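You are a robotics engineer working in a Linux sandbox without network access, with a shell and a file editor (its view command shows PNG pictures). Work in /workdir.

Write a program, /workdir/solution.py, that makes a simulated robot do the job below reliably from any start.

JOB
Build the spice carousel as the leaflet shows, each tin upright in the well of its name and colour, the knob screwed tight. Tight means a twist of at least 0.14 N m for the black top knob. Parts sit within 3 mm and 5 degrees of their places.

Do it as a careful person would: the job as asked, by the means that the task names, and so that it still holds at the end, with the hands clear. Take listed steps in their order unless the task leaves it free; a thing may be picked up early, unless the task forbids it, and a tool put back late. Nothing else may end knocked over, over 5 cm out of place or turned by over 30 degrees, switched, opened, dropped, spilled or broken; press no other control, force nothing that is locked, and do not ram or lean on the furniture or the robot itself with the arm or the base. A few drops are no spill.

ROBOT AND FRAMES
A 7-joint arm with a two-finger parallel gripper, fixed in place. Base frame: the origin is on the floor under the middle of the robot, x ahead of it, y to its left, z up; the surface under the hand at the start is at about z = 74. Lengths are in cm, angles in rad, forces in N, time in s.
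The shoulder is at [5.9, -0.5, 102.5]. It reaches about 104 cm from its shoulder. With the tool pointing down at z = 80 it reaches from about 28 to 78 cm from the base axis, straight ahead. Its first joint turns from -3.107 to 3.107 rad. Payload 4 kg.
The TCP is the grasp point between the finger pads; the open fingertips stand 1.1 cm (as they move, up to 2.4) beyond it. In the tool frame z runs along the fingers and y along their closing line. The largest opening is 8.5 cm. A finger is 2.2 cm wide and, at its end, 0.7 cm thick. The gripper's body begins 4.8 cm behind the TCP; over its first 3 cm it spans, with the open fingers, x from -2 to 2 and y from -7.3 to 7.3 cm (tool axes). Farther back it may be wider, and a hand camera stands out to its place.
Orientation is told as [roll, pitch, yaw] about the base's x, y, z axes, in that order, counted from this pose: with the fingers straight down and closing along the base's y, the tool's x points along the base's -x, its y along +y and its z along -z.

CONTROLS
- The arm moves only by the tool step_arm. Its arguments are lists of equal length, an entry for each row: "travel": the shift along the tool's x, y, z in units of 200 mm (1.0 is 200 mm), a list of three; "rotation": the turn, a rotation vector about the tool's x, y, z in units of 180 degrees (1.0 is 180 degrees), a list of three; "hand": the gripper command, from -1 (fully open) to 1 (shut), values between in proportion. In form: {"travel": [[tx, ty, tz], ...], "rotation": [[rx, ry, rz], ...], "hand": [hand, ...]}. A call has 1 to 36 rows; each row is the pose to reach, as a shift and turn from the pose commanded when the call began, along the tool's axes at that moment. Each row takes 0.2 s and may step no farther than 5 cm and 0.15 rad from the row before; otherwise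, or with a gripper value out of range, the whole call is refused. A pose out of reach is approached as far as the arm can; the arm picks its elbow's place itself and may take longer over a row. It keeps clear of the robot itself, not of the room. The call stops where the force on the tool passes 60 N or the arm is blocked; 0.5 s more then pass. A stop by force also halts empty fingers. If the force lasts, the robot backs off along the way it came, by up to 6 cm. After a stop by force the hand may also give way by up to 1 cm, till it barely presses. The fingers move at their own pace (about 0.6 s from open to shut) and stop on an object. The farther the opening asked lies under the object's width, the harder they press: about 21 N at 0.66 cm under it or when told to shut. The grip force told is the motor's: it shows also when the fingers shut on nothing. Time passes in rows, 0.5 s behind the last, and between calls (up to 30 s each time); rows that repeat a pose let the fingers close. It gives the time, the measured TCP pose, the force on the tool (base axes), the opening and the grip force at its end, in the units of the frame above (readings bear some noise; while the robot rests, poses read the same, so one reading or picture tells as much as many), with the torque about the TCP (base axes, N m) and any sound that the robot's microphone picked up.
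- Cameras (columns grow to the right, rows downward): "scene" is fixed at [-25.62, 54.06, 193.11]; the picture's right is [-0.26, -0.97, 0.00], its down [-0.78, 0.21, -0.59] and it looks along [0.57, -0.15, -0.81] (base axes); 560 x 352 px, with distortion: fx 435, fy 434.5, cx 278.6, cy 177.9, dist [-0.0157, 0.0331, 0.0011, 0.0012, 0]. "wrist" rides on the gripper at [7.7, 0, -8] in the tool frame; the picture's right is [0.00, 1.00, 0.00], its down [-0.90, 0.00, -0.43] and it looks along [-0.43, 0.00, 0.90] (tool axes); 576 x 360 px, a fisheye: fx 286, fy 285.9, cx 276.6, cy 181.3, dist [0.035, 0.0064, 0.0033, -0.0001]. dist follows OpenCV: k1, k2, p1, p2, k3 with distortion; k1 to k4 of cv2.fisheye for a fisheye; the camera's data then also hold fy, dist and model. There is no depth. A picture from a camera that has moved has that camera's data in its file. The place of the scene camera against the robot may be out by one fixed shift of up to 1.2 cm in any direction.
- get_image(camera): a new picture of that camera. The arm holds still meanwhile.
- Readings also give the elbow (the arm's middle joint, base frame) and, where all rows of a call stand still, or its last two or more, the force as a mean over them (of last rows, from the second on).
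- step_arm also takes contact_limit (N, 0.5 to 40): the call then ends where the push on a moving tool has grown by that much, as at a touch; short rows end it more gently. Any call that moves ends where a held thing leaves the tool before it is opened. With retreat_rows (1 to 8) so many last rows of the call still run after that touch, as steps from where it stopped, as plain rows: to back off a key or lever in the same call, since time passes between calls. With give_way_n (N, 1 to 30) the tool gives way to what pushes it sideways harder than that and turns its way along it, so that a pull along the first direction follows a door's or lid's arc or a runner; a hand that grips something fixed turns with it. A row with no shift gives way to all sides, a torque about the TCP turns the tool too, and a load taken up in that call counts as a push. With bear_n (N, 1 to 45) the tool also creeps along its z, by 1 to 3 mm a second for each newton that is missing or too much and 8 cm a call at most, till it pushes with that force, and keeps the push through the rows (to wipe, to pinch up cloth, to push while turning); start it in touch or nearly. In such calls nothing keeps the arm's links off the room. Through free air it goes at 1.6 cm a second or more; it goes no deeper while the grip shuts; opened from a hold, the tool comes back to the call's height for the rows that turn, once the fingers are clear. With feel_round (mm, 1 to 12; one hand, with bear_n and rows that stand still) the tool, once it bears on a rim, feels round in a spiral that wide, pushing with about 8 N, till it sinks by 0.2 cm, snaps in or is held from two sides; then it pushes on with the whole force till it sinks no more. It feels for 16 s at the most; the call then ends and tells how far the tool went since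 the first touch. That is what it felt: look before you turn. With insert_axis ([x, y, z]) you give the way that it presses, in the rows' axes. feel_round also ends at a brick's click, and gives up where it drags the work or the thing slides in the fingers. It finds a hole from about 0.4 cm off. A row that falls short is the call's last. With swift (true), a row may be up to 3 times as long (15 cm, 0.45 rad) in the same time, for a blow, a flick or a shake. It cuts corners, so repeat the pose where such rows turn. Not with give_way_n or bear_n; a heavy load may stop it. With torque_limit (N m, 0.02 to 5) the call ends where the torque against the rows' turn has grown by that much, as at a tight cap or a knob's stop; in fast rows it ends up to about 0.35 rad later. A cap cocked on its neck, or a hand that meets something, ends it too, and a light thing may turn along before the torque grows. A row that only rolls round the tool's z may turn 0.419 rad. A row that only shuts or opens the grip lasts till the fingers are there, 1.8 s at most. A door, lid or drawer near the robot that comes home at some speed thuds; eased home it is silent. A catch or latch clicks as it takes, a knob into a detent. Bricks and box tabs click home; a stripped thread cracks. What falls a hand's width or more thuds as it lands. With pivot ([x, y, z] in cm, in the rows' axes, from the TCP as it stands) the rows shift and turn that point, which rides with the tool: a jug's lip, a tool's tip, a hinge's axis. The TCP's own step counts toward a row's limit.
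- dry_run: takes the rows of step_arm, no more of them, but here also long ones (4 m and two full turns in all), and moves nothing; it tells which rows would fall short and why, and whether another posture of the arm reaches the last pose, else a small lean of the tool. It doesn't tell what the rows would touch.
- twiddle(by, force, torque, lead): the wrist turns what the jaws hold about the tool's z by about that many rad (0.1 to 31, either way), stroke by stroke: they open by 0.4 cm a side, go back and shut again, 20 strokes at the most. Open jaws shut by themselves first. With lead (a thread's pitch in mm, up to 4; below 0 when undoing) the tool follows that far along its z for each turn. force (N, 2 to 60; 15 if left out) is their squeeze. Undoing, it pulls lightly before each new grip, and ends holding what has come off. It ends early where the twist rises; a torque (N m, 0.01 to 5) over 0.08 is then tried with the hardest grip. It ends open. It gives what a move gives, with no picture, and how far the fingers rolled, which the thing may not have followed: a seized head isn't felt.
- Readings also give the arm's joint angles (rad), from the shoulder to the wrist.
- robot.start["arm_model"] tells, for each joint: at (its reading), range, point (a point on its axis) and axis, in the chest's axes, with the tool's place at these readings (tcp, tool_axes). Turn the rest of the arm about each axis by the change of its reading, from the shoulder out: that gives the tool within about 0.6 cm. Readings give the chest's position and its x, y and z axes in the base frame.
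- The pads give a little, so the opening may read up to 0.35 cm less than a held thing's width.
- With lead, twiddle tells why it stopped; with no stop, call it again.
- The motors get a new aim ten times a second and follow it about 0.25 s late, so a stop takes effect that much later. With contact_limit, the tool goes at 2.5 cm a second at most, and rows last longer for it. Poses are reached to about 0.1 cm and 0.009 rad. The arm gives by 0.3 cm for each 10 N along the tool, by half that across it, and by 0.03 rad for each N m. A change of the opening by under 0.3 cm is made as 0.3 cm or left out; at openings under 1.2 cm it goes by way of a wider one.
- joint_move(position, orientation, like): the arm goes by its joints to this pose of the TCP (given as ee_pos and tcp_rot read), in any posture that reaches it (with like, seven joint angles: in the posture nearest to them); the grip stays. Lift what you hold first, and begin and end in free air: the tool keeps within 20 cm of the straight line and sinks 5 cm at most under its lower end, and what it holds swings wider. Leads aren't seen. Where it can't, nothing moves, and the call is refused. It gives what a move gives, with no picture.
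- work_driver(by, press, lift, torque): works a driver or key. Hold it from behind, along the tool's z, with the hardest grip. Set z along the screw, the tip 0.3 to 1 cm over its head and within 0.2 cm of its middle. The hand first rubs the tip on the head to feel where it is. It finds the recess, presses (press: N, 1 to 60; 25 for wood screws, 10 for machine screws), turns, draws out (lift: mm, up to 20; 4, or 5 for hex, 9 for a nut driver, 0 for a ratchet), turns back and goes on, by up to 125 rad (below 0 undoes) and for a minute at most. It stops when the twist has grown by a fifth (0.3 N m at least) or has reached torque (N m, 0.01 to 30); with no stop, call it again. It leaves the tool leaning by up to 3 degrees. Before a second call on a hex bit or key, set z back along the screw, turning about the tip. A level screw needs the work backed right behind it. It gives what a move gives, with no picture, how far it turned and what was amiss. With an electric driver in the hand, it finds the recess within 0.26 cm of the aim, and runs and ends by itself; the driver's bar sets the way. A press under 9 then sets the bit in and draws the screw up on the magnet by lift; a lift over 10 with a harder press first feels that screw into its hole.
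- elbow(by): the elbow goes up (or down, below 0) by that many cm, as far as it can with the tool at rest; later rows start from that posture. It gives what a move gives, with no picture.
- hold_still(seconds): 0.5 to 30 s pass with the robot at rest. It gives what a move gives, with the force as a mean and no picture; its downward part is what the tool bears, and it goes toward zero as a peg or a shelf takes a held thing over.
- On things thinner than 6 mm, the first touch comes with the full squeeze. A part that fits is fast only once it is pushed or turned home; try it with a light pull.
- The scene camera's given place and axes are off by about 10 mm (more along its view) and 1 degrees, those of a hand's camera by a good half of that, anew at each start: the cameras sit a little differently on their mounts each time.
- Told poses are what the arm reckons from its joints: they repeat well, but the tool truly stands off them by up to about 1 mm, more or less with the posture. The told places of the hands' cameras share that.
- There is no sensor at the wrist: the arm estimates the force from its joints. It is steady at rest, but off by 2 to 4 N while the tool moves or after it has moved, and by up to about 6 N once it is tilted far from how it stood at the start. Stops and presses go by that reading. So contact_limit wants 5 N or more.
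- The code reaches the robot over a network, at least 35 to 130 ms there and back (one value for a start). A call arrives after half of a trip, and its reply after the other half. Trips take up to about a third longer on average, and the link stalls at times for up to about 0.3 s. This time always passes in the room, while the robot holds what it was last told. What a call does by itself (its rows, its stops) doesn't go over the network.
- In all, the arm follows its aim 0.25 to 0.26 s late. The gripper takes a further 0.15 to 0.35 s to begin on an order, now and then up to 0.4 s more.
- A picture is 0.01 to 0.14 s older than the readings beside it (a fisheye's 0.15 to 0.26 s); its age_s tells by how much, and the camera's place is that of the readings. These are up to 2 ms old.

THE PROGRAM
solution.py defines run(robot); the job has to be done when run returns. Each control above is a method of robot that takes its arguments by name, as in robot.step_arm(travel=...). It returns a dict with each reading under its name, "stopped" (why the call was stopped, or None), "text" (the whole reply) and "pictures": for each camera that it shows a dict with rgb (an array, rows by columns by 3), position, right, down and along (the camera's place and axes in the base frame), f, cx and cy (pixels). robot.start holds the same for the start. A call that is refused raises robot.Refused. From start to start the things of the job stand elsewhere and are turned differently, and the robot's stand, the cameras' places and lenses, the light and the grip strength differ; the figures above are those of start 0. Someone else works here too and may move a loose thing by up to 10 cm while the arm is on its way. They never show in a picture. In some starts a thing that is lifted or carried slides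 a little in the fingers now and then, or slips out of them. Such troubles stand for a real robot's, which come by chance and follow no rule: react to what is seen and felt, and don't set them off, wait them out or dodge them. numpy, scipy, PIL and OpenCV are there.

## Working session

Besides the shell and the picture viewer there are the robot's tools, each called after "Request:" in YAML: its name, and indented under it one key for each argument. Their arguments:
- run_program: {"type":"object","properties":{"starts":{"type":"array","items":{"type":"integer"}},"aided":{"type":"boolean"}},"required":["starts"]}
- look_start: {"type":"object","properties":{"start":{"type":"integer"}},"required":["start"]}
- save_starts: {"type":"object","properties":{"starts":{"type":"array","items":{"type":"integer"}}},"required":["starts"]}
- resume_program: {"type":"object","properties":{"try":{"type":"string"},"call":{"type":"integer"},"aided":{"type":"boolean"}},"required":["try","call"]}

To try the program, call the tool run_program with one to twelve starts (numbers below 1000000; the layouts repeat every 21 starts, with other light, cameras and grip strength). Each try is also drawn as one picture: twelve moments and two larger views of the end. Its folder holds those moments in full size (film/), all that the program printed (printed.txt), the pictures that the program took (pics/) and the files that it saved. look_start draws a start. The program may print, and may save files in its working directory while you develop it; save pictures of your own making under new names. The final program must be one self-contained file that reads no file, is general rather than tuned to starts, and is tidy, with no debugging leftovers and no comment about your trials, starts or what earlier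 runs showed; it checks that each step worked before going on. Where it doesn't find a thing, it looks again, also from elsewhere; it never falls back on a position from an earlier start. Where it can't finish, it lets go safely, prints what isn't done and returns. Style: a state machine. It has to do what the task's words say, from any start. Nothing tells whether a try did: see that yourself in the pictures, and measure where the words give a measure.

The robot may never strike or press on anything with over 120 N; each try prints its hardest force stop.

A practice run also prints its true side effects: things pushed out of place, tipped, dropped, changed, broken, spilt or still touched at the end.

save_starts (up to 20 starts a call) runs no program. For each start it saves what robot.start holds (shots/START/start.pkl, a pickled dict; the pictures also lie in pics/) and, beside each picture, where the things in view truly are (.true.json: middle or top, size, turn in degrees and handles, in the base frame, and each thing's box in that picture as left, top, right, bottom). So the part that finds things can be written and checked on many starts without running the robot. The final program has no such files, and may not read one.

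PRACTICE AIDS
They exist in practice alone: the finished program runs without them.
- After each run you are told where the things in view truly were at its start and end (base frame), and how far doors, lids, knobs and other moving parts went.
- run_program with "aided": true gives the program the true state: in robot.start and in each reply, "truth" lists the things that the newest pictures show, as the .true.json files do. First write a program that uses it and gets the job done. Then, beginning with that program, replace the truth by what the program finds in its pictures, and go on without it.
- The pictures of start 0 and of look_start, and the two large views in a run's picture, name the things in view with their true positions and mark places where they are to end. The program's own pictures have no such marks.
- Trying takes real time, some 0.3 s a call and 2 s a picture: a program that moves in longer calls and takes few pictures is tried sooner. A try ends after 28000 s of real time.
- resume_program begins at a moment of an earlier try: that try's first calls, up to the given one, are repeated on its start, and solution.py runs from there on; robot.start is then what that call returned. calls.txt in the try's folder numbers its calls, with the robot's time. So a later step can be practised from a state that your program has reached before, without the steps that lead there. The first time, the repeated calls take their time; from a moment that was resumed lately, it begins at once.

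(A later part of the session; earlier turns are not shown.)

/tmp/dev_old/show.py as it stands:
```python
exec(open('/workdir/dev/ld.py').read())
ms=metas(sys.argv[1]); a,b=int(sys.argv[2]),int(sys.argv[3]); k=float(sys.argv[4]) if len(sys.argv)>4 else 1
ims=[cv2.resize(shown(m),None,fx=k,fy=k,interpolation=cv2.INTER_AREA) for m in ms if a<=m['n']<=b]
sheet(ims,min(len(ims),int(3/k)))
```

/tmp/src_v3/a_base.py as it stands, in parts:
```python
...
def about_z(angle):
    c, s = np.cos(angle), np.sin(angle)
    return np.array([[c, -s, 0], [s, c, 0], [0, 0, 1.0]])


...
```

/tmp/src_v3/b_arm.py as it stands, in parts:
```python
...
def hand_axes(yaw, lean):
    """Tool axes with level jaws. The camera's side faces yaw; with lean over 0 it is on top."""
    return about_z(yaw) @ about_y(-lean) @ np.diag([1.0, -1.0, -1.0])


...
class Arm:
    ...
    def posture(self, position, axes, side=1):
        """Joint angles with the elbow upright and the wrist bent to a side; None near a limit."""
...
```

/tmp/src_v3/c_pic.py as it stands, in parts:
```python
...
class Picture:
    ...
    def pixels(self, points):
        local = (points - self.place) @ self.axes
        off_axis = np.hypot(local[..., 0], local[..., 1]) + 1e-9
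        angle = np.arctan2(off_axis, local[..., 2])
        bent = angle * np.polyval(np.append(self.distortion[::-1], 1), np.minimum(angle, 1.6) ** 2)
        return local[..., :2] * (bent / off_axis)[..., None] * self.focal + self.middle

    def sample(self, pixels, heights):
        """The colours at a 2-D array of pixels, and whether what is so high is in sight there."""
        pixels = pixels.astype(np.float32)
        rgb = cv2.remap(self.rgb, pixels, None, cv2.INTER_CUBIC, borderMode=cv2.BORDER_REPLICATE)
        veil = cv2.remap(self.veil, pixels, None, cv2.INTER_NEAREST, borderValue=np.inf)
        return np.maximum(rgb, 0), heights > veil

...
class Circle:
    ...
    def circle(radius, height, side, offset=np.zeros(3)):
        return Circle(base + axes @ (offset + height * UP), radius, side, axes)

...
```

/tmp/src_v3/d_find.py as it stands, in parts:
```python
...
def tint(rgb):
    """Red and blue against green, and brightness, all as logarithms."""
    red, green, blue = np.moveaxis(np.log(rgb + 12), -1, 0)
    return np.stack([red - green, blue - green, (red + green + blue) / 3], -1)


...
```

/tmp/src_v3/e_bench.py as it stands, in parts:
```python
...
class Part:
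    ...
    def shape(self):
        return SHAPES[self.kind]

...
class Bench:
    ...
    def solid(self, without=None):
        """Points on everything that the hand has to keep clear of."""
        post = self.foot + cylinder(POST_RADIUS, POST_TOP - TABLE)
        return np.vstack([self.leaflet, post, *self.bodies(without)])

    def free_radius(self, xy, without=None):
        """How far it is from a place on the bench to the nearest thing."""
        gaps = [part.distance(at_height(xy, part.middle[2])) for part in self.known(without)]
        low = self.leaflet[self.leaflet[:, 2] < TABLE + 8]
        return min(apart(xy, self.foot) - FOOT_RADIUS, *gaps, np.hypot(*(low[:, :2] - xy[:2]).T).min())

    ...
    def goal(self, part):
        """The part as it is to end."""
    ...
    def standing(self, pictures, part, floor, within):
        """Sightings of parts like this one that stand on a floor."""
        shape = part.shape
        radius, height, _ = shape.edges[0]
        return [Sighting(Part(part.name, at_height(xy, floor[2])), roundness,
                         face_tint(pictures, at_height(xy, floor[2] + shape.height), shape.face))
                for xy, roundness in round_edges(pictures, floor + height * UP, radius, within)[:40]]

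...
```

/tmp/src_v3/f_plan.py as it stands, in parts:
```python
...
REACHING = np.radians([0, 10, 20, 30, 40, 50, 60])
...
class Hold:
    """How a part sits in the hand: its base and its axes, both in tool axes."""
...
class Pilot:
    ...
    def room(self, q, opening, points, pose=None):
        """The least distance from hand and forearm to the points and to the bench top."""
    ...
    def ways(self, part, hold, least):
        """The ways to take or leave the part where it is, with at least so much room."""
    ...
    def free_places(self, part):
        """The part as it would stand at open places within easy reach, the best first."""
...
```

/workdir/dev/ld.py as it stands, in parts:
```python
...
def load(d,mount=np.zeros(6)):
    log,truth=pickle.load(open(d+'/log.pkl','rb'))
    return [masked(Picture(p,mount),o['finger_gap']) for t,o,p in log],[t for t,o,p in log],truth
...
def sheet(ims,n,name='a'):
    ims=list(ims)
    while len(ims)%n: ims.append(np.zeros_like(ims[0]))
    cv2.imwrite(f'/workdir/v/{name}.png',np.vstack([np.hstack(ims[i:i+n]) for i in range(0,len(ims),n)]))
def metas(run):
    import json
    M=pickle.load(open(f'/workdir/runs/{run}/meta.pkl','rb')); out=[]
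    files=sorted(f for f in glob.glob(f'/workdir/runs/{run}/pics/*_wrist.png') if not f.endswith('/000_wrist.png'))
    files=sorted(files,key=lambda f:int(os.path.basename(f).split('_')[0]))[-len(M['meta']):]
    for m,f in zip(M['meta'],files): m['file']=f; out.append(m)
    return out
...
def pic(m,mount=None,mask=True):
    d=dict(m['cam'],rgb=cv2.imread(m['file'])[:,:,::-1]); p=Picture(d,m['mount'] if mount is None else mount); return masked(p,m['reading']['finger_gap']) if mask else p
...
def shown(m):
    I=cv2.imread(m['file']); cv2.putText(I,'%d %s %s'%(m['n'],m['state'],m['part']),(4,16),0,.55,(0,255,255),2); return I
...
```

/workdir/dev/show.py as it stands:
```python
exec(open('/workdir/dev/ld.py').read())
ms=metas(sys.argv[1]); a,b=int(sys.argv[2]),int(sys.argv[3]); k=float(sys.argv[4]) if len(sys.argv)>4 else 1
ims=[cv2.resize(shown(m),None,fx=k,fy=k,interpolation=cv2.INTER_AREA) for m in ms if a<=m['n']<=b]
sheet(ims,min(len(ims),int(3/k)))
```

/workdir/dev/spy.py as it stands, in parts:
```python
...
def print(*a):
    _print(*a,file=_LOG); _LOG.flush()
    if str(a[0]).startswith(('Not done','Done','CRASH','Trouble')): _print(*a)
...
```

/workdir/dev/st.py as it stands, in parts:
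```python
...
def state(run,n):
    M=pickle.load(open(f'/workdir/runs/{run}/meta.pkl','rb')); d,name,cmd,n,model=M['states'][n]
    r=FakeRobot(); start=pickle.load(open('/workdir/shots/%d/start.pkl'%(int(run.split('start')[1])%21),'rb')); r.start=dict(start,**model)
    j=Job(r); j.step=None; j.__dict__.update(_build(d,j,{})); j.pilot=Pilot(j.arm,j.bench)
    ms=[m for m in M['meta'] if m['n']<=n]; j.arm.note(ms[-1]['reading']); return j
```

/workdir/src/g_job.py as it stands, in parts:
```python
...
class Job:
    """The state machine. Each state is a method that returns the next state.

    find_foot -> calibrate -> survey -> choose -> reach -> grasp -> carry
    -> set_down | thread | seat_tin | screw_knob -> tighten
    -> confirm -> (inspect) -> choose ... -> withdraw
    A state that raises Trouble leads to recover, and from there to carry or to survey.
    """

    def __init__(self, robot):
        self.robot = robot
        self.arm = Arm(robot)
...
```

View /workdir/runs/027_start110/film.png

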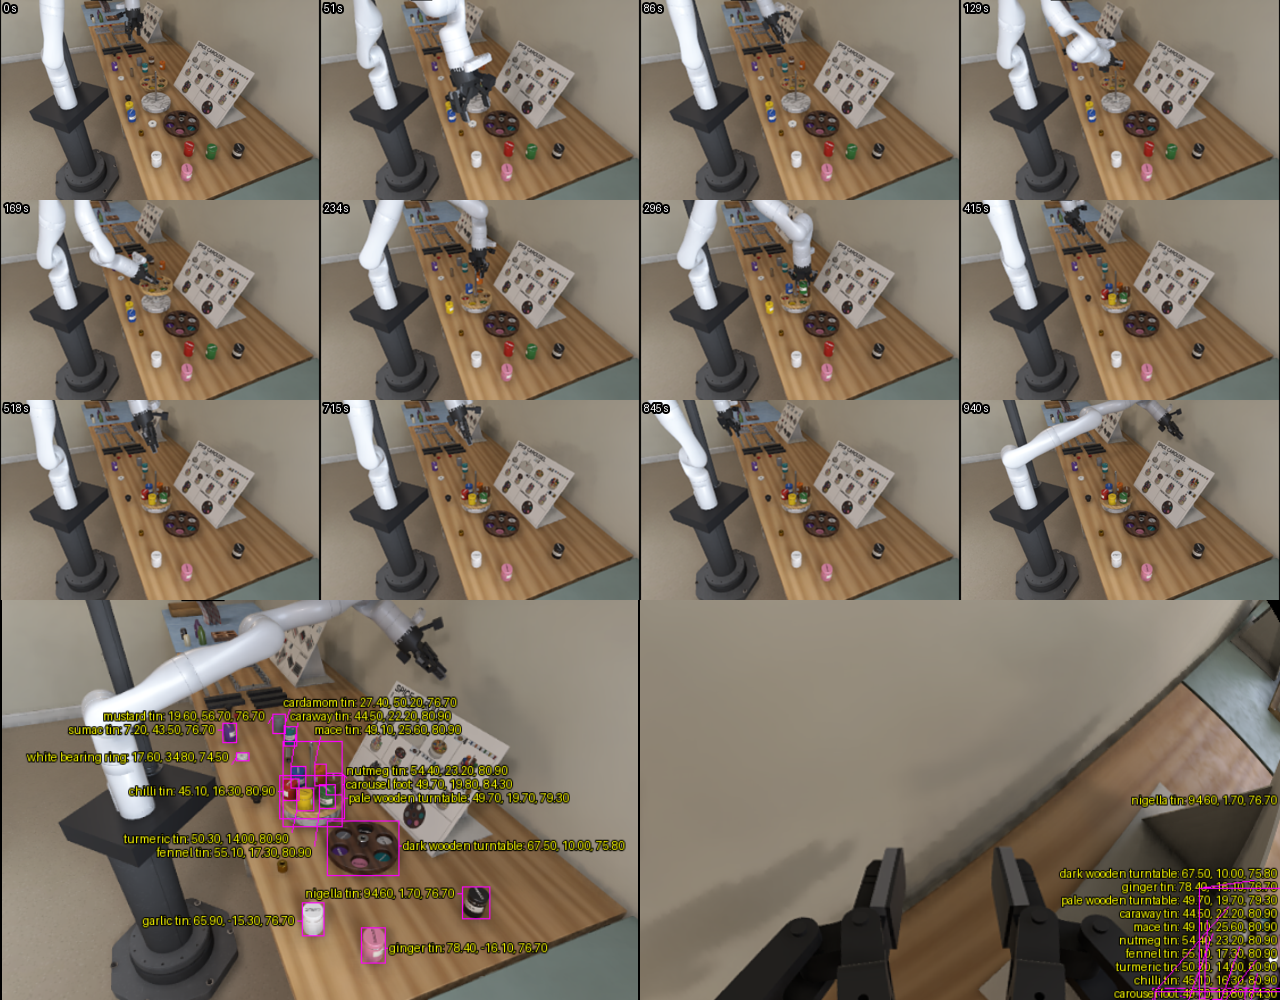

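```bash
cd /workdir; awk '/after #239/,0' runs/027_start110/log.txt | grep -v "joint_move  t.*gap [0-9.]* *$" | grep -v "picture$" | grep -v "  well " | cut -c1-300 | head -60; python3 dev/show.py 027_start110 230 292 0.66
```

```text
== carry after #239 ('sleeve', 30, '') 413s
   #241 joint_move  t407 [ 34.29  35.14 100.5 ] F [-1.5  0.8  1.1] gap 0.0 heard: thud | stopped: the held thing left the tool; the commanded pose is now the measured one
Trouble in carry: stopped on the way: the held thing left the tool; the commanded pose is now the measured one.
== recover after #241 ('sleeve', 30, '') 417s
== survey after #243  418s
  survey [] [('sleeve', array([32.96, 38.16, 75.2 ]), array([-0.44,  0.9 ,  0.  ]))]
== choose after #282  472s
== reach after #282 ('sleeve', 60, 'ferry') 474s
  sight sleeve [0.05 0.21 0.03] 57 68
== grasp after #287 ('sleeve', 60, 'ferry') 485s
   #289 step_arm {'contact_limit': 7} t476 [30.63 42.82 76.87] F [-0.7  1.3  1. ] gap 3.81 
  sight sleeve [-0.1  -0.01  0.09] 13 70
Trouble in grasp: the sleeve is not where it should be.
== recover after #291 ('sleeve', 60, 'ferry') 490s
== survey after #293  492s
  survey [] [('sleeve', array([82.46, 50.17, 74.  ]), array([0., 0., 1.]))]
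== choose after #332  545s
Trouble in choose: the sleeve is out of sight or out of reach.
== recover after #332  548s
== survey after #333  554s
  survey [] [('sleeve', array([65.61, 73.69, 74.  ]), array([0., 0., 1.]))]
== choose after #372  611s
== reach after #372 ('sleeve', 50, '') 611s
  sight sleeve [-0.36 -0.51 -0.  ] 15 74
Trouble in reach: the sleeve is not where it should be.
== recover after #378 ('sleeve', 50, '') 624s
== survey after #380  626s
  survey [] [('sleeve', array([32.96, 38.22, 75.2 ]), array([-0.45,  0.89,  0.  ]))]
== choose after #420  681s
== reach after #420 ('sleeve', 60, 'ferry') 684s
  sight sleeve [0.07 0.15 0.02] 58 69
== grasp after #425 ('sleeve', 60, 'ferry') 695s
   #427 step_arm {'contact_limit': 7} t672 [30.62 42.83 76.85] F [-0.5  0.3  2.4] gap 3.83 
  sight sleeve [ 0.24 -0.63 -0.05] 11 69
Trouble in grasp: the sleeve is not where it should be.
== recover after #429 ('sleeve', 60, 'ferry') 700s
== survey after #431  702s
  survey [] [('sleeve', array([64.82, 78.19, 74.  ]), array([0., 0., 1.]))]
== choose after #470  758s
== reach after #470 ('sleeve', 55, '') 759s
   #473 joint_move  t739 [ 72.9   65.21 116.89] F [-19.2 -19.6   2.7] gap 3.83 stops so far: 1, the hardest at 92 N | stopped: the force on the tool passed its limit at 92 N (the readings are from after the stop); the commanded pose is now the measured one
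Trouble in reach: stopped on the way: the force on the tool passed its limit at 92 N (the readings are from after the stop); the commanded pose is now the measured one.
== recover after #473 ('sleeve', 55, '') 771s
== survey after #475  774s
   #476 joint_move  t749 [ 54.68  69.22 102.96] F [-0.2  0.1  3.5] gap 4.59 stops so far: 1, the hardest at 92 N
   #479 joint_move  t751 [ 54.79  69.15 105.81] F [-0.4 -0.9  2.5] gap 4.59 stops so far: 1, the hardest at 92 N
   #480 joint_move  t754 [ 62.79  13.3  103.92] F [-1.1  1.9  1.2] gap 4.59 stops so far: 1, the hardest at 92 N
   #483 joint_move  t757 [ 80.39   3.48 103.53] F [-1.7 -0.6  0.3] gap 4.59 stops so far: 1, the hardest at 92 N
   #486 joint_move  t760 [ 66.43 -14.23 103.92] F [0.2 2.8 1.8] gap 4.59 stops so far: 1, the hardest at 92 N
   #489 joint_move  t764 [ 48.36  -2.12 103.89] F [1.2 0.9 1.7] gap 4.59 stops so far: 1, the hardest at 92 N
   #492 joint_move  t767 [ 33.38   9.25 103.87] F [-0.7  1.   2.2] gap 4.59 stops so far: 1, the hardest at 92 N
   #495 joint_move  t770 [ 22.54  23.67 104.63] F [-1.2  0.4  0.8] gap 4.59 stops so far: 1, the hardest at 92 N
   #498 joint_move  t773 [  6.92  34.98 103.89] F [ 0.1 -0.9  1.8] gap 4.59 stops so far: 1, the hardest at 92 N
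   #501 joint_move  t777 [ 22.15  54.11 103.79] F [0.5 0.2 1.2] gap 4.59 stops so far: 1, the hardest at 92 N
   #504 joint_move  t779 [ 34.08  36.74 103.89] F [-0.1  1.6  0.6] gap 4.59 stops so far: 1, the hardest at 92 N
   #507 joint_move  t782 [ 50.73  21.57 109.89] F [-1.2  0.3  2.5] gap 4.59 stops so far: 1, the hardest at 92 N
   #510 joint_move  t785 [ 42.04  26.08 109.83] F [0.2 1.6 1.4] gap 4.59 stops so far: 1, the hardest at 92 N
   #513 joint_move  t787 [ 41.68  16.43 109.89] F [-1.2  1.2  1. ] gap 4.59 stops so far: 1, the hardest at 92 N
  survey [] [('sleeve', array([32.98, 38.18, 75.2 ]), array([-0.47,  0.88,  0.  ]))]
== choose after #515  834s
```

View /workdir/v/a.png

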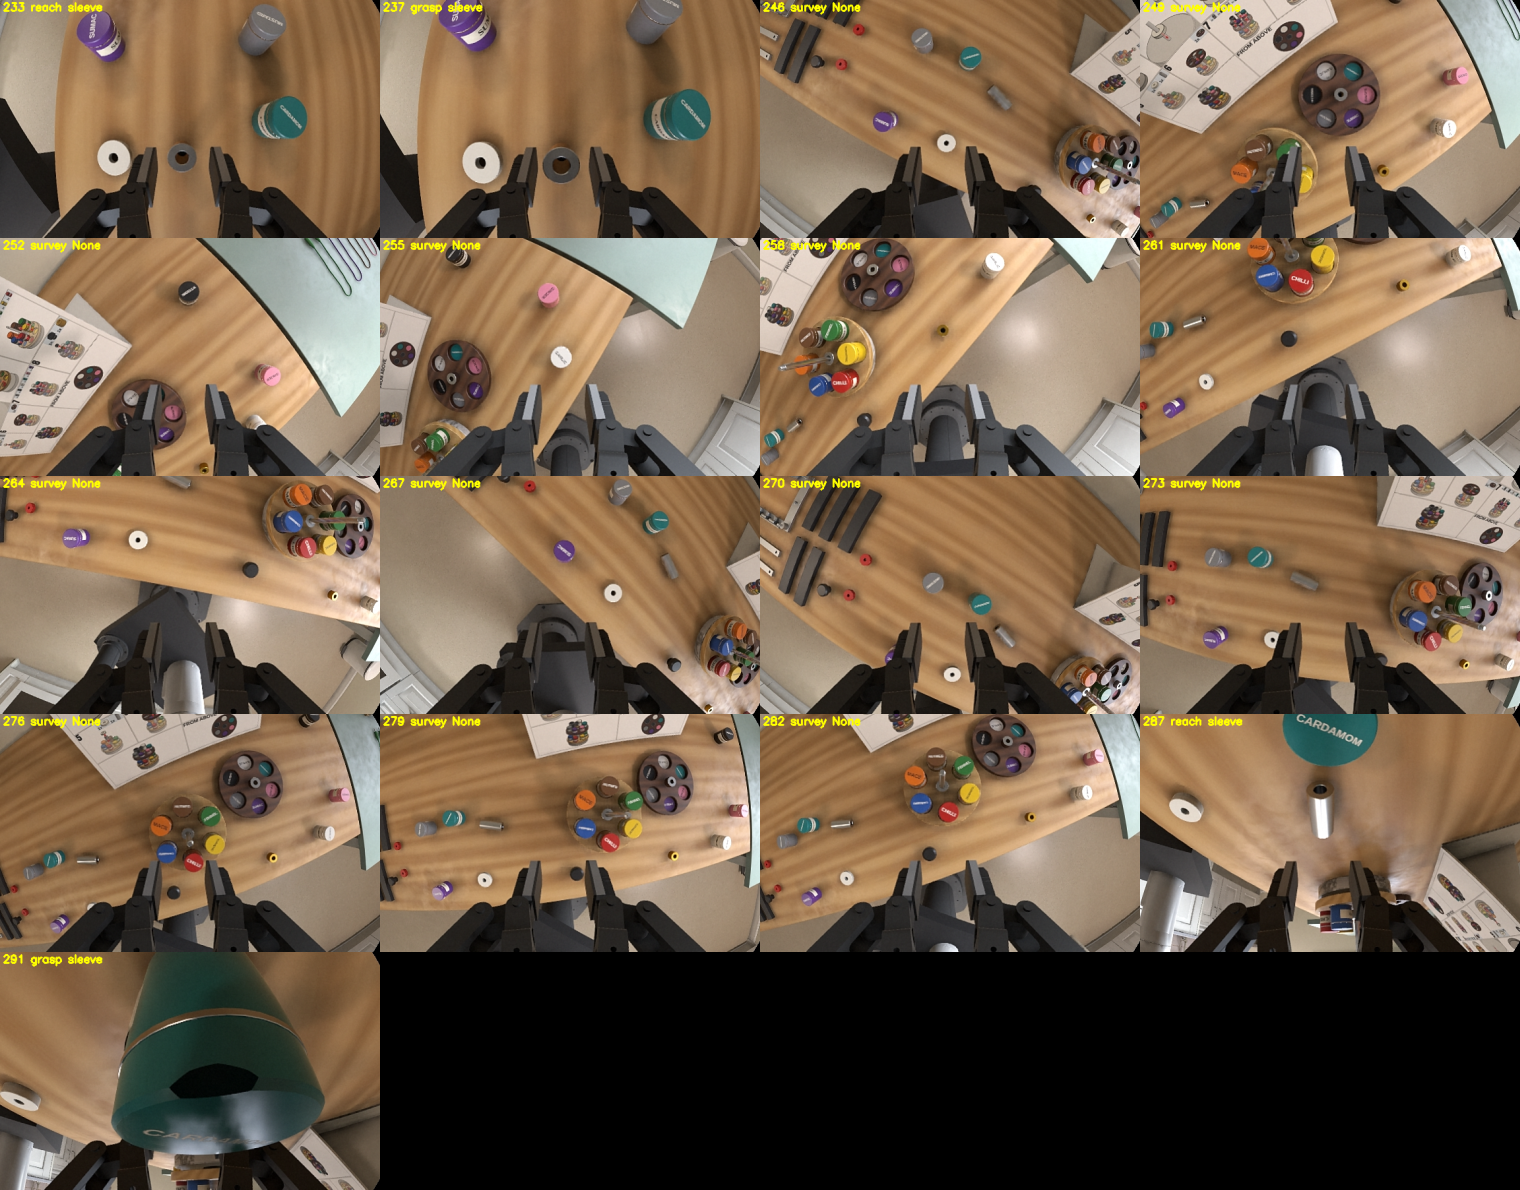

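```bash
cd /workdir; cat dev/st.py; cat > /tmp/t2.py <<'E'
exec(open('/workdir/dev/st.py').read())
import json
# layout statistics in bench coordinates
for s in range(21):
    T=json.load(open(glob.glob(f'/workdir/shots/{s}/pics/*scene*.true.json')[0]))
    if s==0: print(type(T), str(T)[:600])
E
python3 /tmp/t2.py; ls shots/0 shots/0/pics
```

```text
exec(open('/workdir/dev/ld.py').read())
_src=open('/workdir/dev/spy.py').read(); exec(_src[_src.index('def _build'):_src.index('_RESUME=None')])
class FakeRobot:
    class Refused(Exception): pass
def state(run,n):
    M=pickle.load(open(f'/workdir/runs/{run}/meta.pkl','rb')); d,name,cmd,n,model=M['states'][n]
    r=FakeRobot(); start=pickle.load(open('/workdir/shots/%d/start.pkl'%(int(run.split('start')[1])%21),'rb')); r.start=dict(start,**model)
    j=Job(r); j.step=None; j.__dict__.update(_build(d,j,{})); j.pilot=Pilot(j.arm,j.bench)
    ms=[m for m in M['meta'] if m['n']<=n]; j.arm.note(ms[-1]['reading']); return j
<class 'dict'> {'time_s': 0.0, 'things': [{'name': 'carousel foot', 'centre': [58.1, 34.0, 84.3], 'size': [16.0, 16.0, 20.6], 'yaw': 145.0, 'tilt': 0, 'foot_top_z': [74.0, 94.6], 'box': [248, 136, 296, 196]}, {'name': 'chilli tin', 'centre': [96.8, 19.7, 76.7], 'size': [4.0, 4.0, 5.5], 'yaw': -91.0, 'tilt': 0, 'foot_top_z': [74.0, 79.5], 'box': [275, 77, 286, 94]}, {'name': 'turmeric tin', 'centre': [33.6, 25.5, 76.7], 'size': [4.0, 4.0, 5.5], 'yaw': 142.0, 'tilt': 0, 'foot_top_z': [74.0, 79.5], 'box': [313, 218, 327, 237]}, {'name': 'fennel tin', 'centre': [69.6, -5.5, 76.7], 'size': [4.0, 4.0, 5.5], 'yaw':
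shots/0:
pics
start.pkl

shots/0/pics:
000_scene.json
000_scene.png
000_scene.true.json
000_wrist.json
000_wrist.png
000_wrist.true.json
```

```bash
cd /workdir; cat > /tmp/t2.py <<'E'
exec(open('/workdir/dev/st.py').read())
import json
for s in range(21):
    T={t['name']:t for f in glob.glob(f'/workdir/shots/{s}/pics/*.true.json') for t in json.load(open(f))['things']}
    f=np.array(T['carousel foot']['centre']); p=np.array(T['pale wooden turntable']['centre']); d=np.array(T['dark wooden turntable']['centre'])
    a=np.radians(-45 if f[1]>0 else -135)
    P=np.array([t['centre'] for n,t in T.items() if 'tin' in n or 'ring' in n or 'collar' in n or 'knob' in n or 'spacer' in n])
    uv=(P-f)@about_z(a); r=np.hypot(P[:,0]-5.9,P[:,1])
    L=T.get('carousel leaflet'); 
    print(s,f[:2],'u %.0f..%.0f v %.0f..%.0f r %.0f..%.0f'%(uv[:,0].min(),uv[:,0].max(),uv[:,1].min(),uv[:,1].max(),r.min(),r.max()),'foot v abs %.0f'%(f@about_z(a))[1], L and ((np.array(L['centre'])-f)@about_z(a))[:2])
j=state('027_start111',457); b=j.bench; p=b.parts['ginger']; print(p.place,b.foot,b.leaflet[b.leaflet[:,2]<74.5][[0,-1]], b.free_radius(p.place,'ginger'))
for a in list(REACHING)+[np.radians(65),np.radians(70),np.radians(80)]:
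    h=Hold.standing(p.shape,a); w=j.pilot.ways(p,h,-5); print(round(np.degrees(a)),len(w),[round(x.room,2) for x in w])
print([(q.place[:2]) for q in j.pilot.free_places(p)])
g=b.goal(p)
for a in REACHING[:4]:
    h=Hold.standing(p.shape,a); w=j.pilot.ways(g,h,-5); print('goal',round(np.degrees(a)),len(w),[round(x.room,2) for x in w])
E
python3 /tmp/t2.py
```

```text
0 [58.1 34. ] u -44..49 v -23..17 r 38..93 foot v abs 65 None
1 [ 42.4 -23.9] u -52..49 v -21..6 r 21..70 foot v abs 47 None
2 [54.5 37.7] u -40..47 v -21..12 r 41..85 foot v abs 65 None
3 [43.3 19.8] u -51..44 v -13..30 r 32..77 foot v abs 45 None
4 [58.2 33.3] u -52..49 v -26..-2 r 43..80 foot v abs 65 None
5 [49.7 19.8] u -47..46 v -16..19 r 35..89 foot v abs 49 None
6 [50.8 29. ] u -39..41 v -18..22 r 37..91 foot v abs 56 None
7 [53.4 22.3] u -47..50 v -23..15 r 30..75 foot v abs 54 None
8 [51.9 35.1] u -52..46 v -25..19 r 35..88 foot v abs 62 None
9 [55.2 31.6] u -53..48 v -21..18 r 39..82 foot v abs 61 None
10 [55.8 31.7] u -47..48 v -23..14 r 36..87 foot v abs 62 None
11 [56.2 34.1] u -49..51 v -20..20 r 46..94 foot v abs 64 None
12 [54.3 -2.8] u -39..42 v -42..40 r 36..78 foot v abs 40 None
13 [54.7 21.9] u -52..44 v -21..15 r 32..75 foot v abs 54 None
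14 [53.9 15.8] u -46..43 v -15..20 r 33..81 foot v abs 49 None
15 [64.1 20.9] u -42..36 v -38..35 r 41..91 foot v abs 60 None
16 [55.7 40.2] u -50..48 v -24..14 r 41..84 foot v abs 68 None
17 [56.7 31.6] u -51..48 v -25..18 r 35..95 foot v abs 62 None
18 [68.  23.2] u -52..47 v -23..8 r 47..87 foot v abs 64 None
19 [62.5 20. ] u -52..47 v -23..16 r 36..96 foot v abs 58 None
20 [52.5 29.5] u -48..50 v -25..2 r 33..75 foot v abs 58 None
[95.74 15.56 74.  ] [50.87 28.91 74.  ] [[57.65 45.61 74.  ]
 [87.09 13.59 74.  ]] 4.415016890323875
0 0 []
10 0 []
20 0 []
30 0 []
40 9 [np.float64(-0.2), np.float64(-0.2), np.float64(-0.2), np.float64(-0.2), np.float64(-0.2), np.float64(-0.2), np.float64(-0.2), np.float64(-0.2), np.float64(-0.2)]
50 14 [np.float64(-0.3), np.float64(-0.3), np.float64(-0.2), np.float64(-0.2), np.float64(-0.2), np.float64(-0.2), np.float64(-0.2), np.float64(-0.2), np.float64(-0.2), np.float64(-0.2), np.float64(-0.2), np.float64(-0.2), np.float64(-0.2), np.float64(-0.2)]
60 16 [np.float64(-0.42), np.float64(-0.42), np.float64(-0.3), np.float64(-0.3), np.float64(-0.2), np.float64(-0.2), np.float64(-0.2), np.float64(-0.2), np.float64(-0.2), np.float64(-0.2), np.float64(-0.2), np.float64(-0.2), np.float64(-0.2), np.float64(-0.2), np.float64(-0.2), np.float64(-0.2)]
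65 21 [np.float64(-2.4), np.float64(-2.4), np.float64(-0.73), np.float64(-0.73), np.float64(-0.2), np.float64(-0.2), np.float64(-0.2), np.float64(-0.2), np.float64(-0.2), np.float64(-0.2), np.float64(-0.2), np.float64(-0.2), np.float64(-0.2), np.float64(-0.2), np.float64(-0.2), np.float64(-0.2), np.float64(-0.2), np.float64(-0.2), np.float64(-0.2), np.float64(-0.2), np.float64(-0.2)]
70 20 [np.float64(-4.47), np.float64(-4.47), np.float64(-2.5), np.float64(-2.5), np.float64(-0.3), np.float64(-0.3), np.float64(-0.2), np.float64(-0.2), np.float64(-0.2), np.float64(-0.2), np.float64(-0.2), np.float64(-0.2), np.float64(-0.2), np.float64(-0.2), np.float64(-0.2), np.float64(-0.2), np.float64(-0.2), np.float64(-0.2), np.float64(-0.2), np.float64(-0.2)]
80 0 []
[array([72.87, 10.91]), array([70.87, 16.91]), array([72.87,  4.91]), array([72.87, -1.09]), array([66.87, 12.91]), array([66.87, 20.91]), array([66.87,  6.91]), array([66.87,  0.91]), array([62.87, 16.91]), array([60.87, 10.91]), array([60.87,  4.91]), array([54.87, 10.91])]
goal 0 44 [np.float64(0.73), np.float64(0.73), np.float64(0.78), np.float64(0.46), np.float64(0.15), np.float64(0.11), np.float64(0.08), np.float64(0.1), np.float64(0.06), np.float64(0.17), np.float64(0.26), np.float64(0.44), np.float64(0.29), np.float64(0.08), np.float64(0.06), np.float64(0.11), np.float64(0.06), np.float64(0.04), np.float64(0.26), np.float64(0.58), np.float64(0.73), np.float64(0.73), np.float64(0.73), np.float64(0.73), np.float64(0.73), np.float64(0.73), np.float64(0.78), np.float64(0.46), np.float64(0.15), np.float64(0.11), np.float64(0.08), np.float64(0.1), np.float64(0.06), np.float64(0.17), np.float64(0.26), np.float64(0.44), np.float64(0.29), np.float64(0.08), np.float64(0.06), np.float64(0.11), np.float64(0.06), np.float64(0.04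), np.float64(0.26), np.float64(0.58)]
goal 10 44 [np.float64(0.75), np.float64(1.07), np.float64(0.6), np.float64(0.53), np.float64(0.24), np.float64(0.19), np.float64(0.08), np.float64(0.1), np.float64(0.06), np.float64(0.11), np.float64(0.14), np.float64(0.32), np.float64(0.19), np.float64(0.08), np.float64(0.06), np.float64(0.11), np.float64(0.11), np.float64(0.12), np.float64(0.3), np.float64(0.56), np.float64(0.6), np.float64(0.6), np.float64(0.72), np.float64(0.86), np.float64(0.99), np.float64(0.98), np.float64(0.68), np.float64(0.4), np.float64(0.1), np.float64(0.0), np.float64(0.08), np.float64(0.1), np.float64(0.06), np.float64(0.17), np.float64(0.37), np.float64(0.49), np.float64(0.29), np.float64(0.08), np.float64(0.06), np.float64(0.11), np.float64(0.03), np.float64(0.04), np.float64(0.25), np.float64(0.44)]
goal 20 69 [np.float64(0.6), np.float64(0.38), np.float64(0.31), np.float64(0.19), np.float64(0.08), np.float64(0.1), np.float64(0.1), np.float64(0.05), np.float64(0.05), np.float64(0.0), np.float64(0.0), np.float64(0.07), np.float64(0.07), np.float64(0.19), np.float64(0.19), np.float64(0.02), np.float64(0.02), np.float64(0.06), np.float64(0.06), np.float64(0.06), np.float64(0.06), np.float64(0.11), np.float64(0.11), np.float64(0.11), np.float64(0.11), np.float64(0.2), np.float64(0.2), np.float64(0.35), np.float64(0.35), np.float64(0.36), np.float64(0.36), np.float64(0.37), np.float64(0.37), np.float64(0.48), np.float64(0.74), np.float64(1.01), np.float64(1.02), np.float64(0.81), np.float64(0.5), np.float64(0.28), np.float64(0.1), np.float64(0.1), np.float64(0.0), np.float64(0.0), np.float64(0.08), np.float64(0.08), np.float64(0.1), np.float64(0.1), np.float64(0.06), np.float64(0.06), np.float64(0.17), np.float64(0.17), np.float64(0.4), np.float64(0.4),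 np.float64(0.43), np.float64(0.43), np.float64(0.3), np.float64(0.3), np.float64(0.09), np.float64(0.09), np.float64(0.11), np.float64(0.11), np.float64(0.11), np.float64(0.11), np.float64(0.03), np.float64(0.03), np.float64(0.04), np.float64(0.17), np.float64(0.27)]
goal 30 66 [np.float64(0.1), np.float64(0.1), np.float64(0.05), np.float64(0.05), np.float64(0.0), np.float64(0.0), np.float64(0.07), np.float64(0.07), np.float64(0.16), np.float64(0.16), np.float64(0.0), np.float64(0.0), np.float64(0.0), np.float64(0.0), np.float64(0.06), np.float64(0.06), np.float64(0.11), np.float64(0.11), np.float64(0.11), np.float64(0.11), np.float64(0.21), np.float64(0.21), np.float64(0.09), np.float64(0.09), np.float64(0.02), np.float64(0.02), np.float64(0.05), np.float64(0.05), np.float64(0.4), np.float64(0.4), np.float64(0.65), np.float64(0.65), np.float64(0.61), np.float64(0.62), np.float64(0.54), np.float64(0.54), np.float64(0.31), np.float64(0.31), np.float64(0.06), np.float64(0.06), np.float64(0.05), np.float64(0.05), np.float64(0.0), np.float64(0.0), np.float64(0.08), np.float64(0.08), np.float64(0.1), np.float64(0.1), np.float64(0.07), np.float64(0.07), np.float64(0.18), np.float64(0.18), np.float64(0.47), np.float64(0.47), np.float64(0.62), np.float64(0.62), np.float64(0.33), np.float64(0.33), np.float64(0.13), np.float64(0.13), np.float64(0.13), np.float64(0.13), np.float64(0.11), np.float64(0.11), np.float64(0.03), np.float64(0.03)]
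```

```bash
cd /workdir; cat > /tmp/t2.py <<'E'
exec(open('/workdir/dev/st.py').read())
j=state('027_start111',457); b=j.bench; p=b.parts['ginger']
ms=[m for m in metas('027_start111') if 457<m['n']<500]
ms=sorted(ms,key=lambda m:np.linalg.norm(pic(m).pixels(p.place)-[276,150]))[:4]
ims=[]
for m in ms:
    I=cv2.resize(shown(m),None,fx=1.3,fy=1.3,interpolation=cv2.INTER_CUBIC); q=pic(m)
    for x in q.pixels(b.leaflet): cv2.circle(I,tuple(((x+.5)*1.3-.5).round().astype(int)),0,(0,0,255),-1)
    ims.append(I)
sheet(ims,2)
E
python3 /tmp/t2.py
```

```text
(no output)
```

View /workdir/v/a.png

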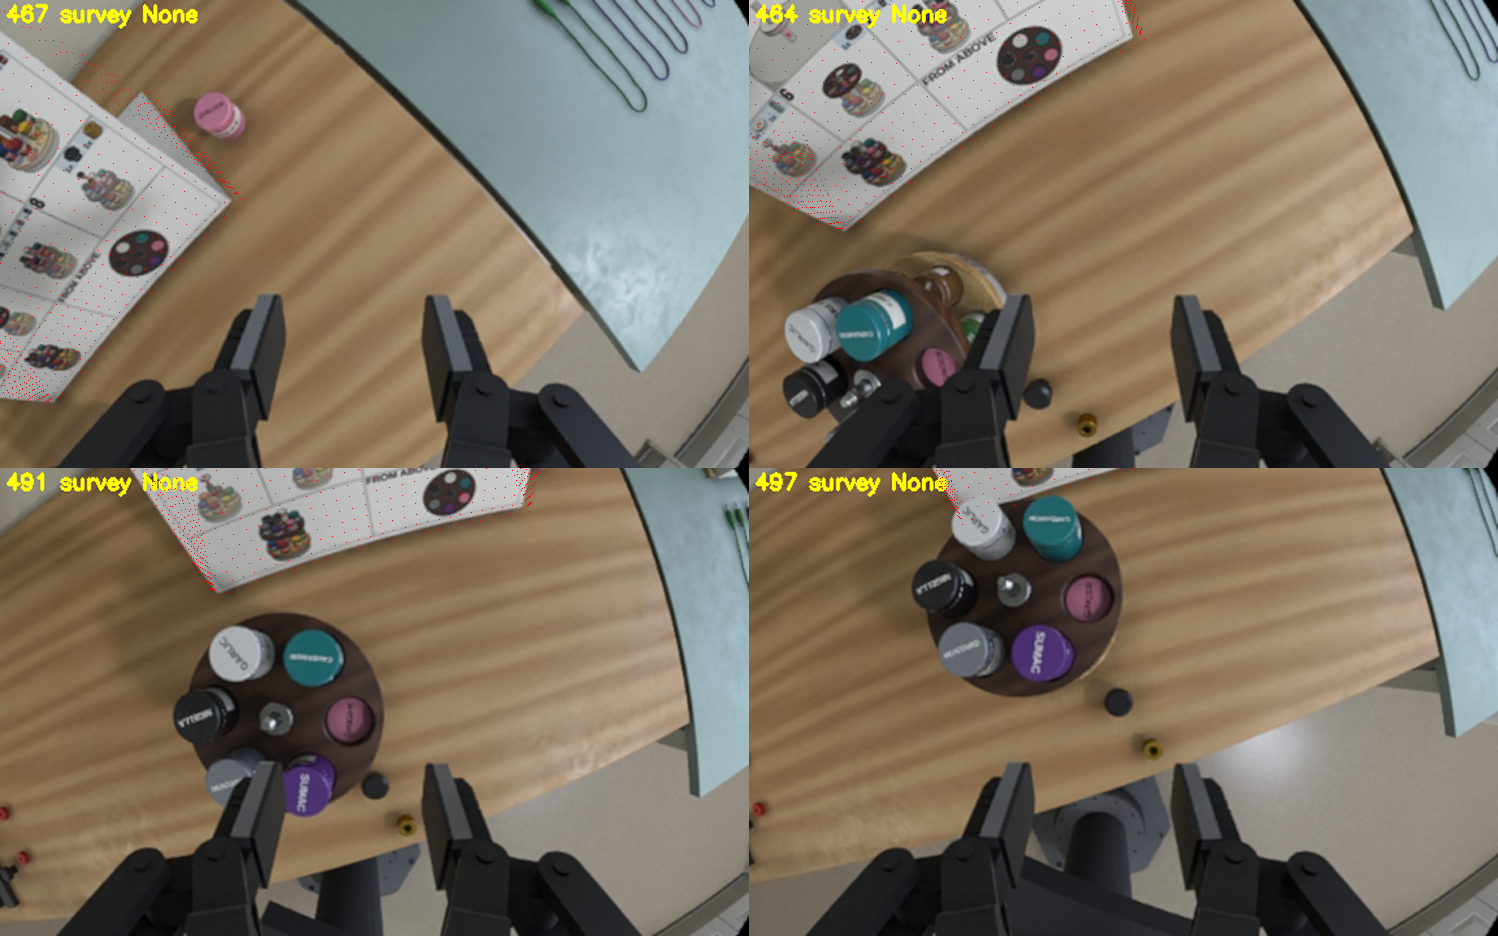

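```bash
cd /workdir; cat > /tmp/t2.py <<'E'
exec(open('/workdir/dev/st.py').read())
for r in sorted(glob.glob('/workdir/runs/027*')):
    M=pickle.load(open(r+'/meta.pkl','rb'))
    L=[t for n,T in M['truths'] for t in (T['things'] if isinstance(T,dict) else T) if 'carousel leaflet' in t['name']]
    if not L: print(r,'none'); continue
    L=L[0]; j=state(os.path.basename(r),max(k for k in M['states'] if k<100)); b=j.bench
    mid=b.leaflet[:30].mean(0); A=about_z(np.radians(L['yaw']))
    print(r[-3:],L['centre'],L['size'],L['yaw'],'along',np.degrees(b.along).round(1),'mid rel',(mid-L['centre'])@A, 'v of edge from foot %.1f'%((mid-b.foot)@A)[1])
E
python3 /tmp/t2.py
```

```text
/workdir/runs/027_start105 none
/workdir/runs/027_start106 none
/workdir/runs/027_start107 none
/workdir/runs/027_start108 none
/workdir/runs/027_start109 none
/workdir/runs/027_start110 none
/workdir/runs/027_start111 none
/workdir/runs/027_start112 none
/workdir/runs/027_start113 none
/workdir/runs/027_start114 none
/workdir/runs/027_start115 none
/workdir/runs/027_start116 none
```

```bash
cd /workdir; cat > /tmp/t2.py <<'E'
exec(open('/workdir/dev/st.py').read())
M=pickle.load(open('/workdir/runs/027_start113/meta.pkl','rb')); print(len(M['truths']), str(M['truths'][-1])[:300])
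names=Counter(t['name'] for r in glob.glob('/workdir/runs/027*') for n,T in pickle.load(open(r+'/meta.pkl','rb'))['truths'] for t in (T['things'] if isinstance(T,dict) else T)); print(names)
E
python3 /tmp/t2.py; grep -l leaflet shots/*/pics/*.true.json runs/*/*.txt runs/*/*.json 2>/dev/null | head
```

```text
524 (524, [{'name': 'carousel foot', 'centre': [52.0, 35.1, 84.3], 'size': [16.0, 16.0, 20.6], 'yaw': 130.0, 'tilt': 0, 'foot_top_z': [74.0, 94.6]}, {'name': 'chilli tin', 'centre': [48.0, 30.9, 80.8], 'size': [4.0, 4.0, 5.5], 'yaw': -94.0, 'tilt': 0, 'foot_top_z': [78.1, 83.6]}, {'name': 'turmeric tin'
Counter({'white bearing ring': 7083, 'carousel foot': 6905, 'chilli tin': 6905, 'turmeric tin': 6905, 'fennel tin': 6905, 'nutmeg tin': 6905, 'mace tin': 6905, 'caraway tin': 6905, 'pale wooden turntable': 6905, 'ginger tin': 6905, 'cardamom tin': 6905, 'garlic tin': 6905, 'nigella tin': 6905, 'mustard tin': 6905, 'dark wooden turntable': 6905, 'sumac tin': 6727})
```

```bash
cd /workdir; cat > /tmp/t3.py <<'E'
exec(open('/workdir/dev/st.py').read())
def edges(v):
    x,y,a,w,s,h=v; A=about_z(a); o=np.array([x,y,74.1])
    c=lambda u,t:o+A@[u*w/2,t*s,t*h]
    return [(c(-1,0),c(1,0)),(c(1,0),c(1,1)),(c(-1,0),c(-1,1)),(c(-1,1),c(1,1))]
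def fit(pics,v):
    for span in (7,4,3):
        obs=[]
        for p in pics:
            for k,(a,b) in enumerate(edges(v)):
                t=np.linspace(.03,.97,30)[:,None]; P=a+(b-a)*t; px=p.pixels(P); d=p.pixels(P+(b-a)*.01)-px; d/=np.linalg.norm(d,axis=1)[:,None]; n=d[:,::-1]*[1,-1]
                s=np.arange(-span,span+.1,.5); rgb,seen=p.sample(px[:,None]+n[:,None]*s[None,:,None],74.)
                T=tint(rgb); f=T[...,0]-T[...,1]; g=np.abs(f[:,2:]-f[:,:-2]); i=g.argmax(1); ok=seen.all(1)&(g.max(1)>.08)&(i>0)&(i<g.shape[1]-1)
                if ok.any(): obs.append((p,k,t[ok],(px+n*s[i+1][:,None])[ok],n[ok]))
        def res(v):
            E=edges(v); return np.concatenate([((p.pixels(E[k][0]+(E[k][1]-E[k][0])*t)-q)*n).sum(1) for p,k,t,q,n in obs])
        r=least_squares(res,v,loss='cauchy',f_scale=.7); v=r.x
    return v,np.median(abs(r.fun)),[sum(len(o[2]) for o in obs if o[1]==k) for k in range(4)]
for r in sorted(glob.glob('/workdir/runs/027*')):
    run=os.path.basename(r); ms=metas(run); M=pickle.load(open(r+'/meta.pkl','rb'))
    j=state(run,max(k for k in M['states'] if k<100)); b=j.bench; mid=b.leaflet[:30].mean(0)+about_z(b.along)@[0,.5,0]
    pics=[pic(m,j.mount) for m in ms if m['state'] in('find_foot','calibrate','survey')][:13]
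    v0=np.array([*mid[:2],b.along,42.5,15.5,26.5]); v,e,n=fit(pics,v0)
    print(run,(v[:2]-v0[:2])@about_z(b.along)[:2,:2],np.degrees(v[2]-v0[2]).round(2),v[3:],round(e,2),n,'v',((mid-b.foot)@about_z(b.along))[:2],np.degrees(v[2]).round(1))
E
python3 /tmp/t3.py
```

```text
027_start105 [0.12 0.1 ] -0.54 [42.35  2.25  3.26] 0.27 [302, 83, 97, 0] v [ 0.35 19.79] -46.3
027_start106 [-0.05 -0.11] 0.19 [42.38  8.49 14.9 ] 0.43 [309, 150, 77, 5] v [-3.23 22.13] -130.4
027_start107 [ 0.07 -0.03] 0.73 [42.49  7.86 14.1 ] 0.48 [285, 101, 156, 3] v [ 8.42 14.77] -47.3
027_start108 [-0.06 -0.1 ] -1.12 [42.44 10.84 18.95] 0.46 [223, 42, 60, 3] v [ 4.05 30.36] -49.8
027_start109 [-0.65 -0.13] -0.6 [42.38  6.92 12.49] 0.04 [287, 102, 140, 14] v [ 4.44 18.39] -41.7
027_start110 [-0.15  0.13] 0.02 [42.39  8.88 15.75] 0.49 [286, 92, 196, 3] v [ 8.79 17.41] -40.6
027_start111 [-0.36 -0.17] 0.7 [42.41 10.35 18.49] 0.47 [302, 59, 137, 2] v [14.13 16.81] -46.7
027_start112 [0.36 0.1 ] 0.94 [42.36 10.67 18.64] 0.81 [287, 81, 120, 10] v [ 0.97 18.67] -42.0
027_start113 [0.06 0.21] 0.35 [42.31  8.78 15.65] 0.48 [320, 129, 162, 3] v [ 4.98 12.43] -45.7
027_start114 [0.57 0.01] 0.38 [42.53  7.27 13.11] 0.45 [298, 150, 124, 18] v [-10.17  12.73] -50.5
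027_start115 [ 0.29 -0.03] -0.73 [42.59  1.31  1.96] 0.46 [302, 57, 85, 0] v [-3.75 17.38] -34.3
027_start116 [ 0.04 -0.  ] 0.08 [42.48  6.65 11.86] 0.48 [294, 102, 123, 8] v [-3.34 18.07] -39.7
```

```bash
cd /workdir; cat > /tmp/t4.py <<'E'
exec(open('/tmp/t3.py').read().split("for r in sorted")[0])
run='027_start111'; j=state(run,457); b=j.bench; p=b.parts['ginger']; ms=metas(run)
mid=b.leaflet[:30].mean(0)+about_z(b.along)@[0,.5,0]
v,_,_=fit([pic(m,j.mount) for m in ms if m['state'] in('find_foot','calibrate','survey')][:13],np.array([*mid[:2],b.along,42.5,15.5,26.5]))
u,t=(g.ravel() for g in np.meshgrid(np.linspace(0.2,0.5,40),np.linspace(0,1,100)))
b.leaflet=np.stack([u*42.4,t*15,t*26.5],-1)@about_z(v[2]).T+[*v[:2],74]
print('tin rel corner',(p.place-[*v[:2],74])@about_z(v[2])-[21.2,0,0])
pts=b.solid('ginger')
for lean in (30,35,40,45,50,55,60,65,70,75):
  for tips in (3.4,4.2):
    sh=replace(p.shape,tips=tips,contact=4.8 if tips<4 else 5.0); h=Hold.standing(sh,np.radians(lean)); out=[]
    for yaw in np.arange(-90,60,2.5):
        axes=hand_axes(np.radians(yaw),np.radians(lean)); pos=p.place-axes@h.base
        qs=[q for s in (1,-1) if (q:=j.arm.posture(pos,axes,s)) is not None]
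        if qs: out.append((round(float(j.pilot.room(qs[0],5.4,pts,(pos,axes))),2),round(float(j.pilot.room(qs[0],4.8,pts,(pos,axes))),2),float(yaw),round(float(qs[0][3]),2)))
    print(lean,tips,out[:3])
E
python3 /tmp/t4.py
```

```text
tin rel corner [5.4  7.04 0.  ]
30 3.4 []
30 4.2 []
35 3.4 [(-0.2, -0.2, 5.0, 0.31), (-0.2, -0.2, 7.5, 0.32), (-0.2, -0.2, 10.0, 0.32)]
35 4.2 [(-0.2, -0.2, 2.5, 0.31), (-0.2, -0.2, 5.0, 0.33), (-0.2, -0.2, 7.5, 0.34)]
40 3.4 [(-0.2, -0.2, -12.5, 0.37), (-0.2, -0.2, -10.0, 0.43), (-0.2, -0.2, -7.5, 0.47)]
40 4.2 [(-0.2, -0.2, -15.0, 0.32), (-0.2, -0.2, -12.5, 0.39), (-0.2, -0.2, -10.0, 0.44)]
45 3.4 [(-0.2, -0.2, -20.0, 0.39), (-0.2, -0.2, -17.5, 0.47), (-0.2, -0.2, -15.0, 0.54)]
45 4.2 [(-0.2, -0.2, -20.0, 0.35), (-0.2, -0.2, -17.5, 0.44), (-0.2, -0.2, -15.0, 0.5)]
50 3.4 [(-0.3, -0.3, -25.0, 0.39), (-0.24, -0.24, -22.5, 0.48), (-0.2, -0.2, -20.0, 0.56)]
50 4.2 [(-0.3, -0.3, -25.0, 0.36), (-0.2, -0.2, -22.5, 0.46), (-0.2, -0.2, -20.0, 0.54)]
55 3.4 [(-0.3, -0.3, -27.5, 0.41), (-0.3, -0.3, -25.0, 0.52), (-0.3, -0.3, -22.5, 0.6)]
55 4.2 [(-0.3, -0.3, -27.5, 0.4), (-0.3, -0.3, -25.0, 0.51), (-0.3, -0.3, -22.5, 0.59)]
60 3.4 [(-0.42, -0.42, -30.0, 0.38), (-0.3, -0.3, -27.5, 0.5), (-0.3, -0.3, -25.0, 0.6)]
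60 4.2 [(-0.3, -0.3, -30.0, 0.38), (-0.3, -0.3, -27.5, 0.5), (-0.3, -0.3, -25.0, 0.6)]
65 3.4 [(-2.4, -2.4, -30.0, 0.44), (-1.74, -1.74, -27.5, 0.55), (-1.22, -1.22, -25.0, 0.64)]
65 4.2 [(-1.81, -1.81, -30.0, 0.45), (-1.2, -1.2, -27.5, 0.56), (-0.71, -0.71, -25.0, 0.65)]
70 3.4 [(-4.47, -4.47, -30.0, 0.45), (-3.75, -3.75, -27.5, 0.57), (-3.13, -3.13, -25.0, 0.66)]
70 4.2 [(-4.86, -4.86, -32.5, 0.33), (-3.95, -3.95, -30.0, 0.48), (-3.33, -3.33, -27.5, 0.59)]
75 3.4 [(-5.57, -5.57, -30.0, 0.43), (-5.01, -5.01, -27.5, 0.55), (-4.3, -4.3, -25.0, 0.65)]
75 4.2 [(-6.3, -6.3, -32.5, 0.32), (-5.91, -5.91, -30.0, 0.48), (-5.17, -5.17, -27.5, 0.59)]
```

```bash
cd /workdir; sed -i 's/print(lean,tips,out\[:3\])/print(lean,tips,out[-3:])/; s/np.arange(-90,60,2.5)/np.arange(-90,90,1.5)/' /tmp/t4.py; python3 /tmp/t4.py
```

```text
tin rel corner [5.4  7.04 0.  ]
30 3.4 []
30 4.2 []
35 3.4 [(-0.2, -0.2, 12.0, 0.32), (-0.2, -0.2, 13.5, 0.31), (-0.2, -0.2, 15.0, 0.3)]
35 4.2 [(-0.2, -0.2, 15.0, 0.33), (-0.2, -0.2, 16.5, 0.32), (-0.2, -0.2, 18.0, 0.3)]
40 3.4 [(-0.2, -0.2, 31.5, 0.39), (-0.2, -0.2, 33.0, 0.35), (-0.2, -0.2, 34.5, 0.3)]
40 4.2 [(-0.2, -0.2, 31.5, 0.41), (-0.2, -0.2, 33.0, 0.37), (-0.2, -0.2, 34.5, 0.32)]
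45 3.4 [(-0.2, -0.2, 37.5, 0.46), (-0.2, -0.2, 39.0, 0.42), (-0.2, -0.2, 40.5, 0.36)]
45 4.2 [(-0.2, -0.2, 37.5, 0.43), (-0.2, -0.2, 39.0, 0.38), (-0.2, -0.2, 40.5, 0.32)]
50 3.4 [(-0.2, -0.2, 42.0, 0.49), (-0.2, -0.2, 43.5, 0.44), (-0.2, -0.2, 45.0, 0.37)]
50 4.2 [(-0.2, -0.2, 42.0, 0.47), (-0.2, -0.2, 43.5, 0.41), (-0.2, -0.2, 45.0, 0.35)]
55 3.4 [(-0.2, -0.2, 45.0, 0.51), (-0.2, -0.2, 46.5, 0.45), (-0.2, -0.2, 48.0, 0.37)]
55 4.2 [(-0.2, -0.2, 45.0, 0.5), (-0.2, -0.2, 46.5, 0.43), (-0.2, -0.2, 48.0, 0.36)]
60 3.4 [(-0.2, -0.2, 46.5, 0.53), (-0.2, -0.2, 48.0, 0.47), (-0.2, -0.2, 49.5, 0.39)]
60 4.2 [(-0.2, -0.2, 46.5, 0.53), (-0.2, -0.2, 48.0, 0.47), (-0.12, -0.2, 49.5, 0.39)]
65 3.4 [(-0.2, -0.2, 48.0, 0.52), (-0.2, -0.2, 49.5, 0.45), (-0.2, -0.16, 51.0, 0.36)]
65 4.2 [(-0.2, -0.2, 48.0, 0.53), (-0.17, -0.18, 49.5, 0.46), (-0.04, -0.04, 51.0, 0.38)]
70 3.4 [(-0.2, -0.2, 48.0, 0.53), (-0.2, -0.2, 49.5, 0.46), (-0.2, -0.15, 51.0, 0.37)]
70 4.2 [(-0.2, -0.17, 49.5, 0.49), (-0.14, -0.05, 51.0, 0.41), (-0.04, 0.08, 52.5, 0.3)]
75 3.4 [(-0.2, -0.2, 48.0, 0.51), (-0.2, -0.2, 49.5, 0.44), (-0.2, -0.14, 51.0, 0.34)]
75 4.2 [(-0.2, -0.2, 48.0, 0.56), (-0.2, -0.15, 49.5, 0.49), (-0.2, -0.05, 51.0, 0.4)]
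```

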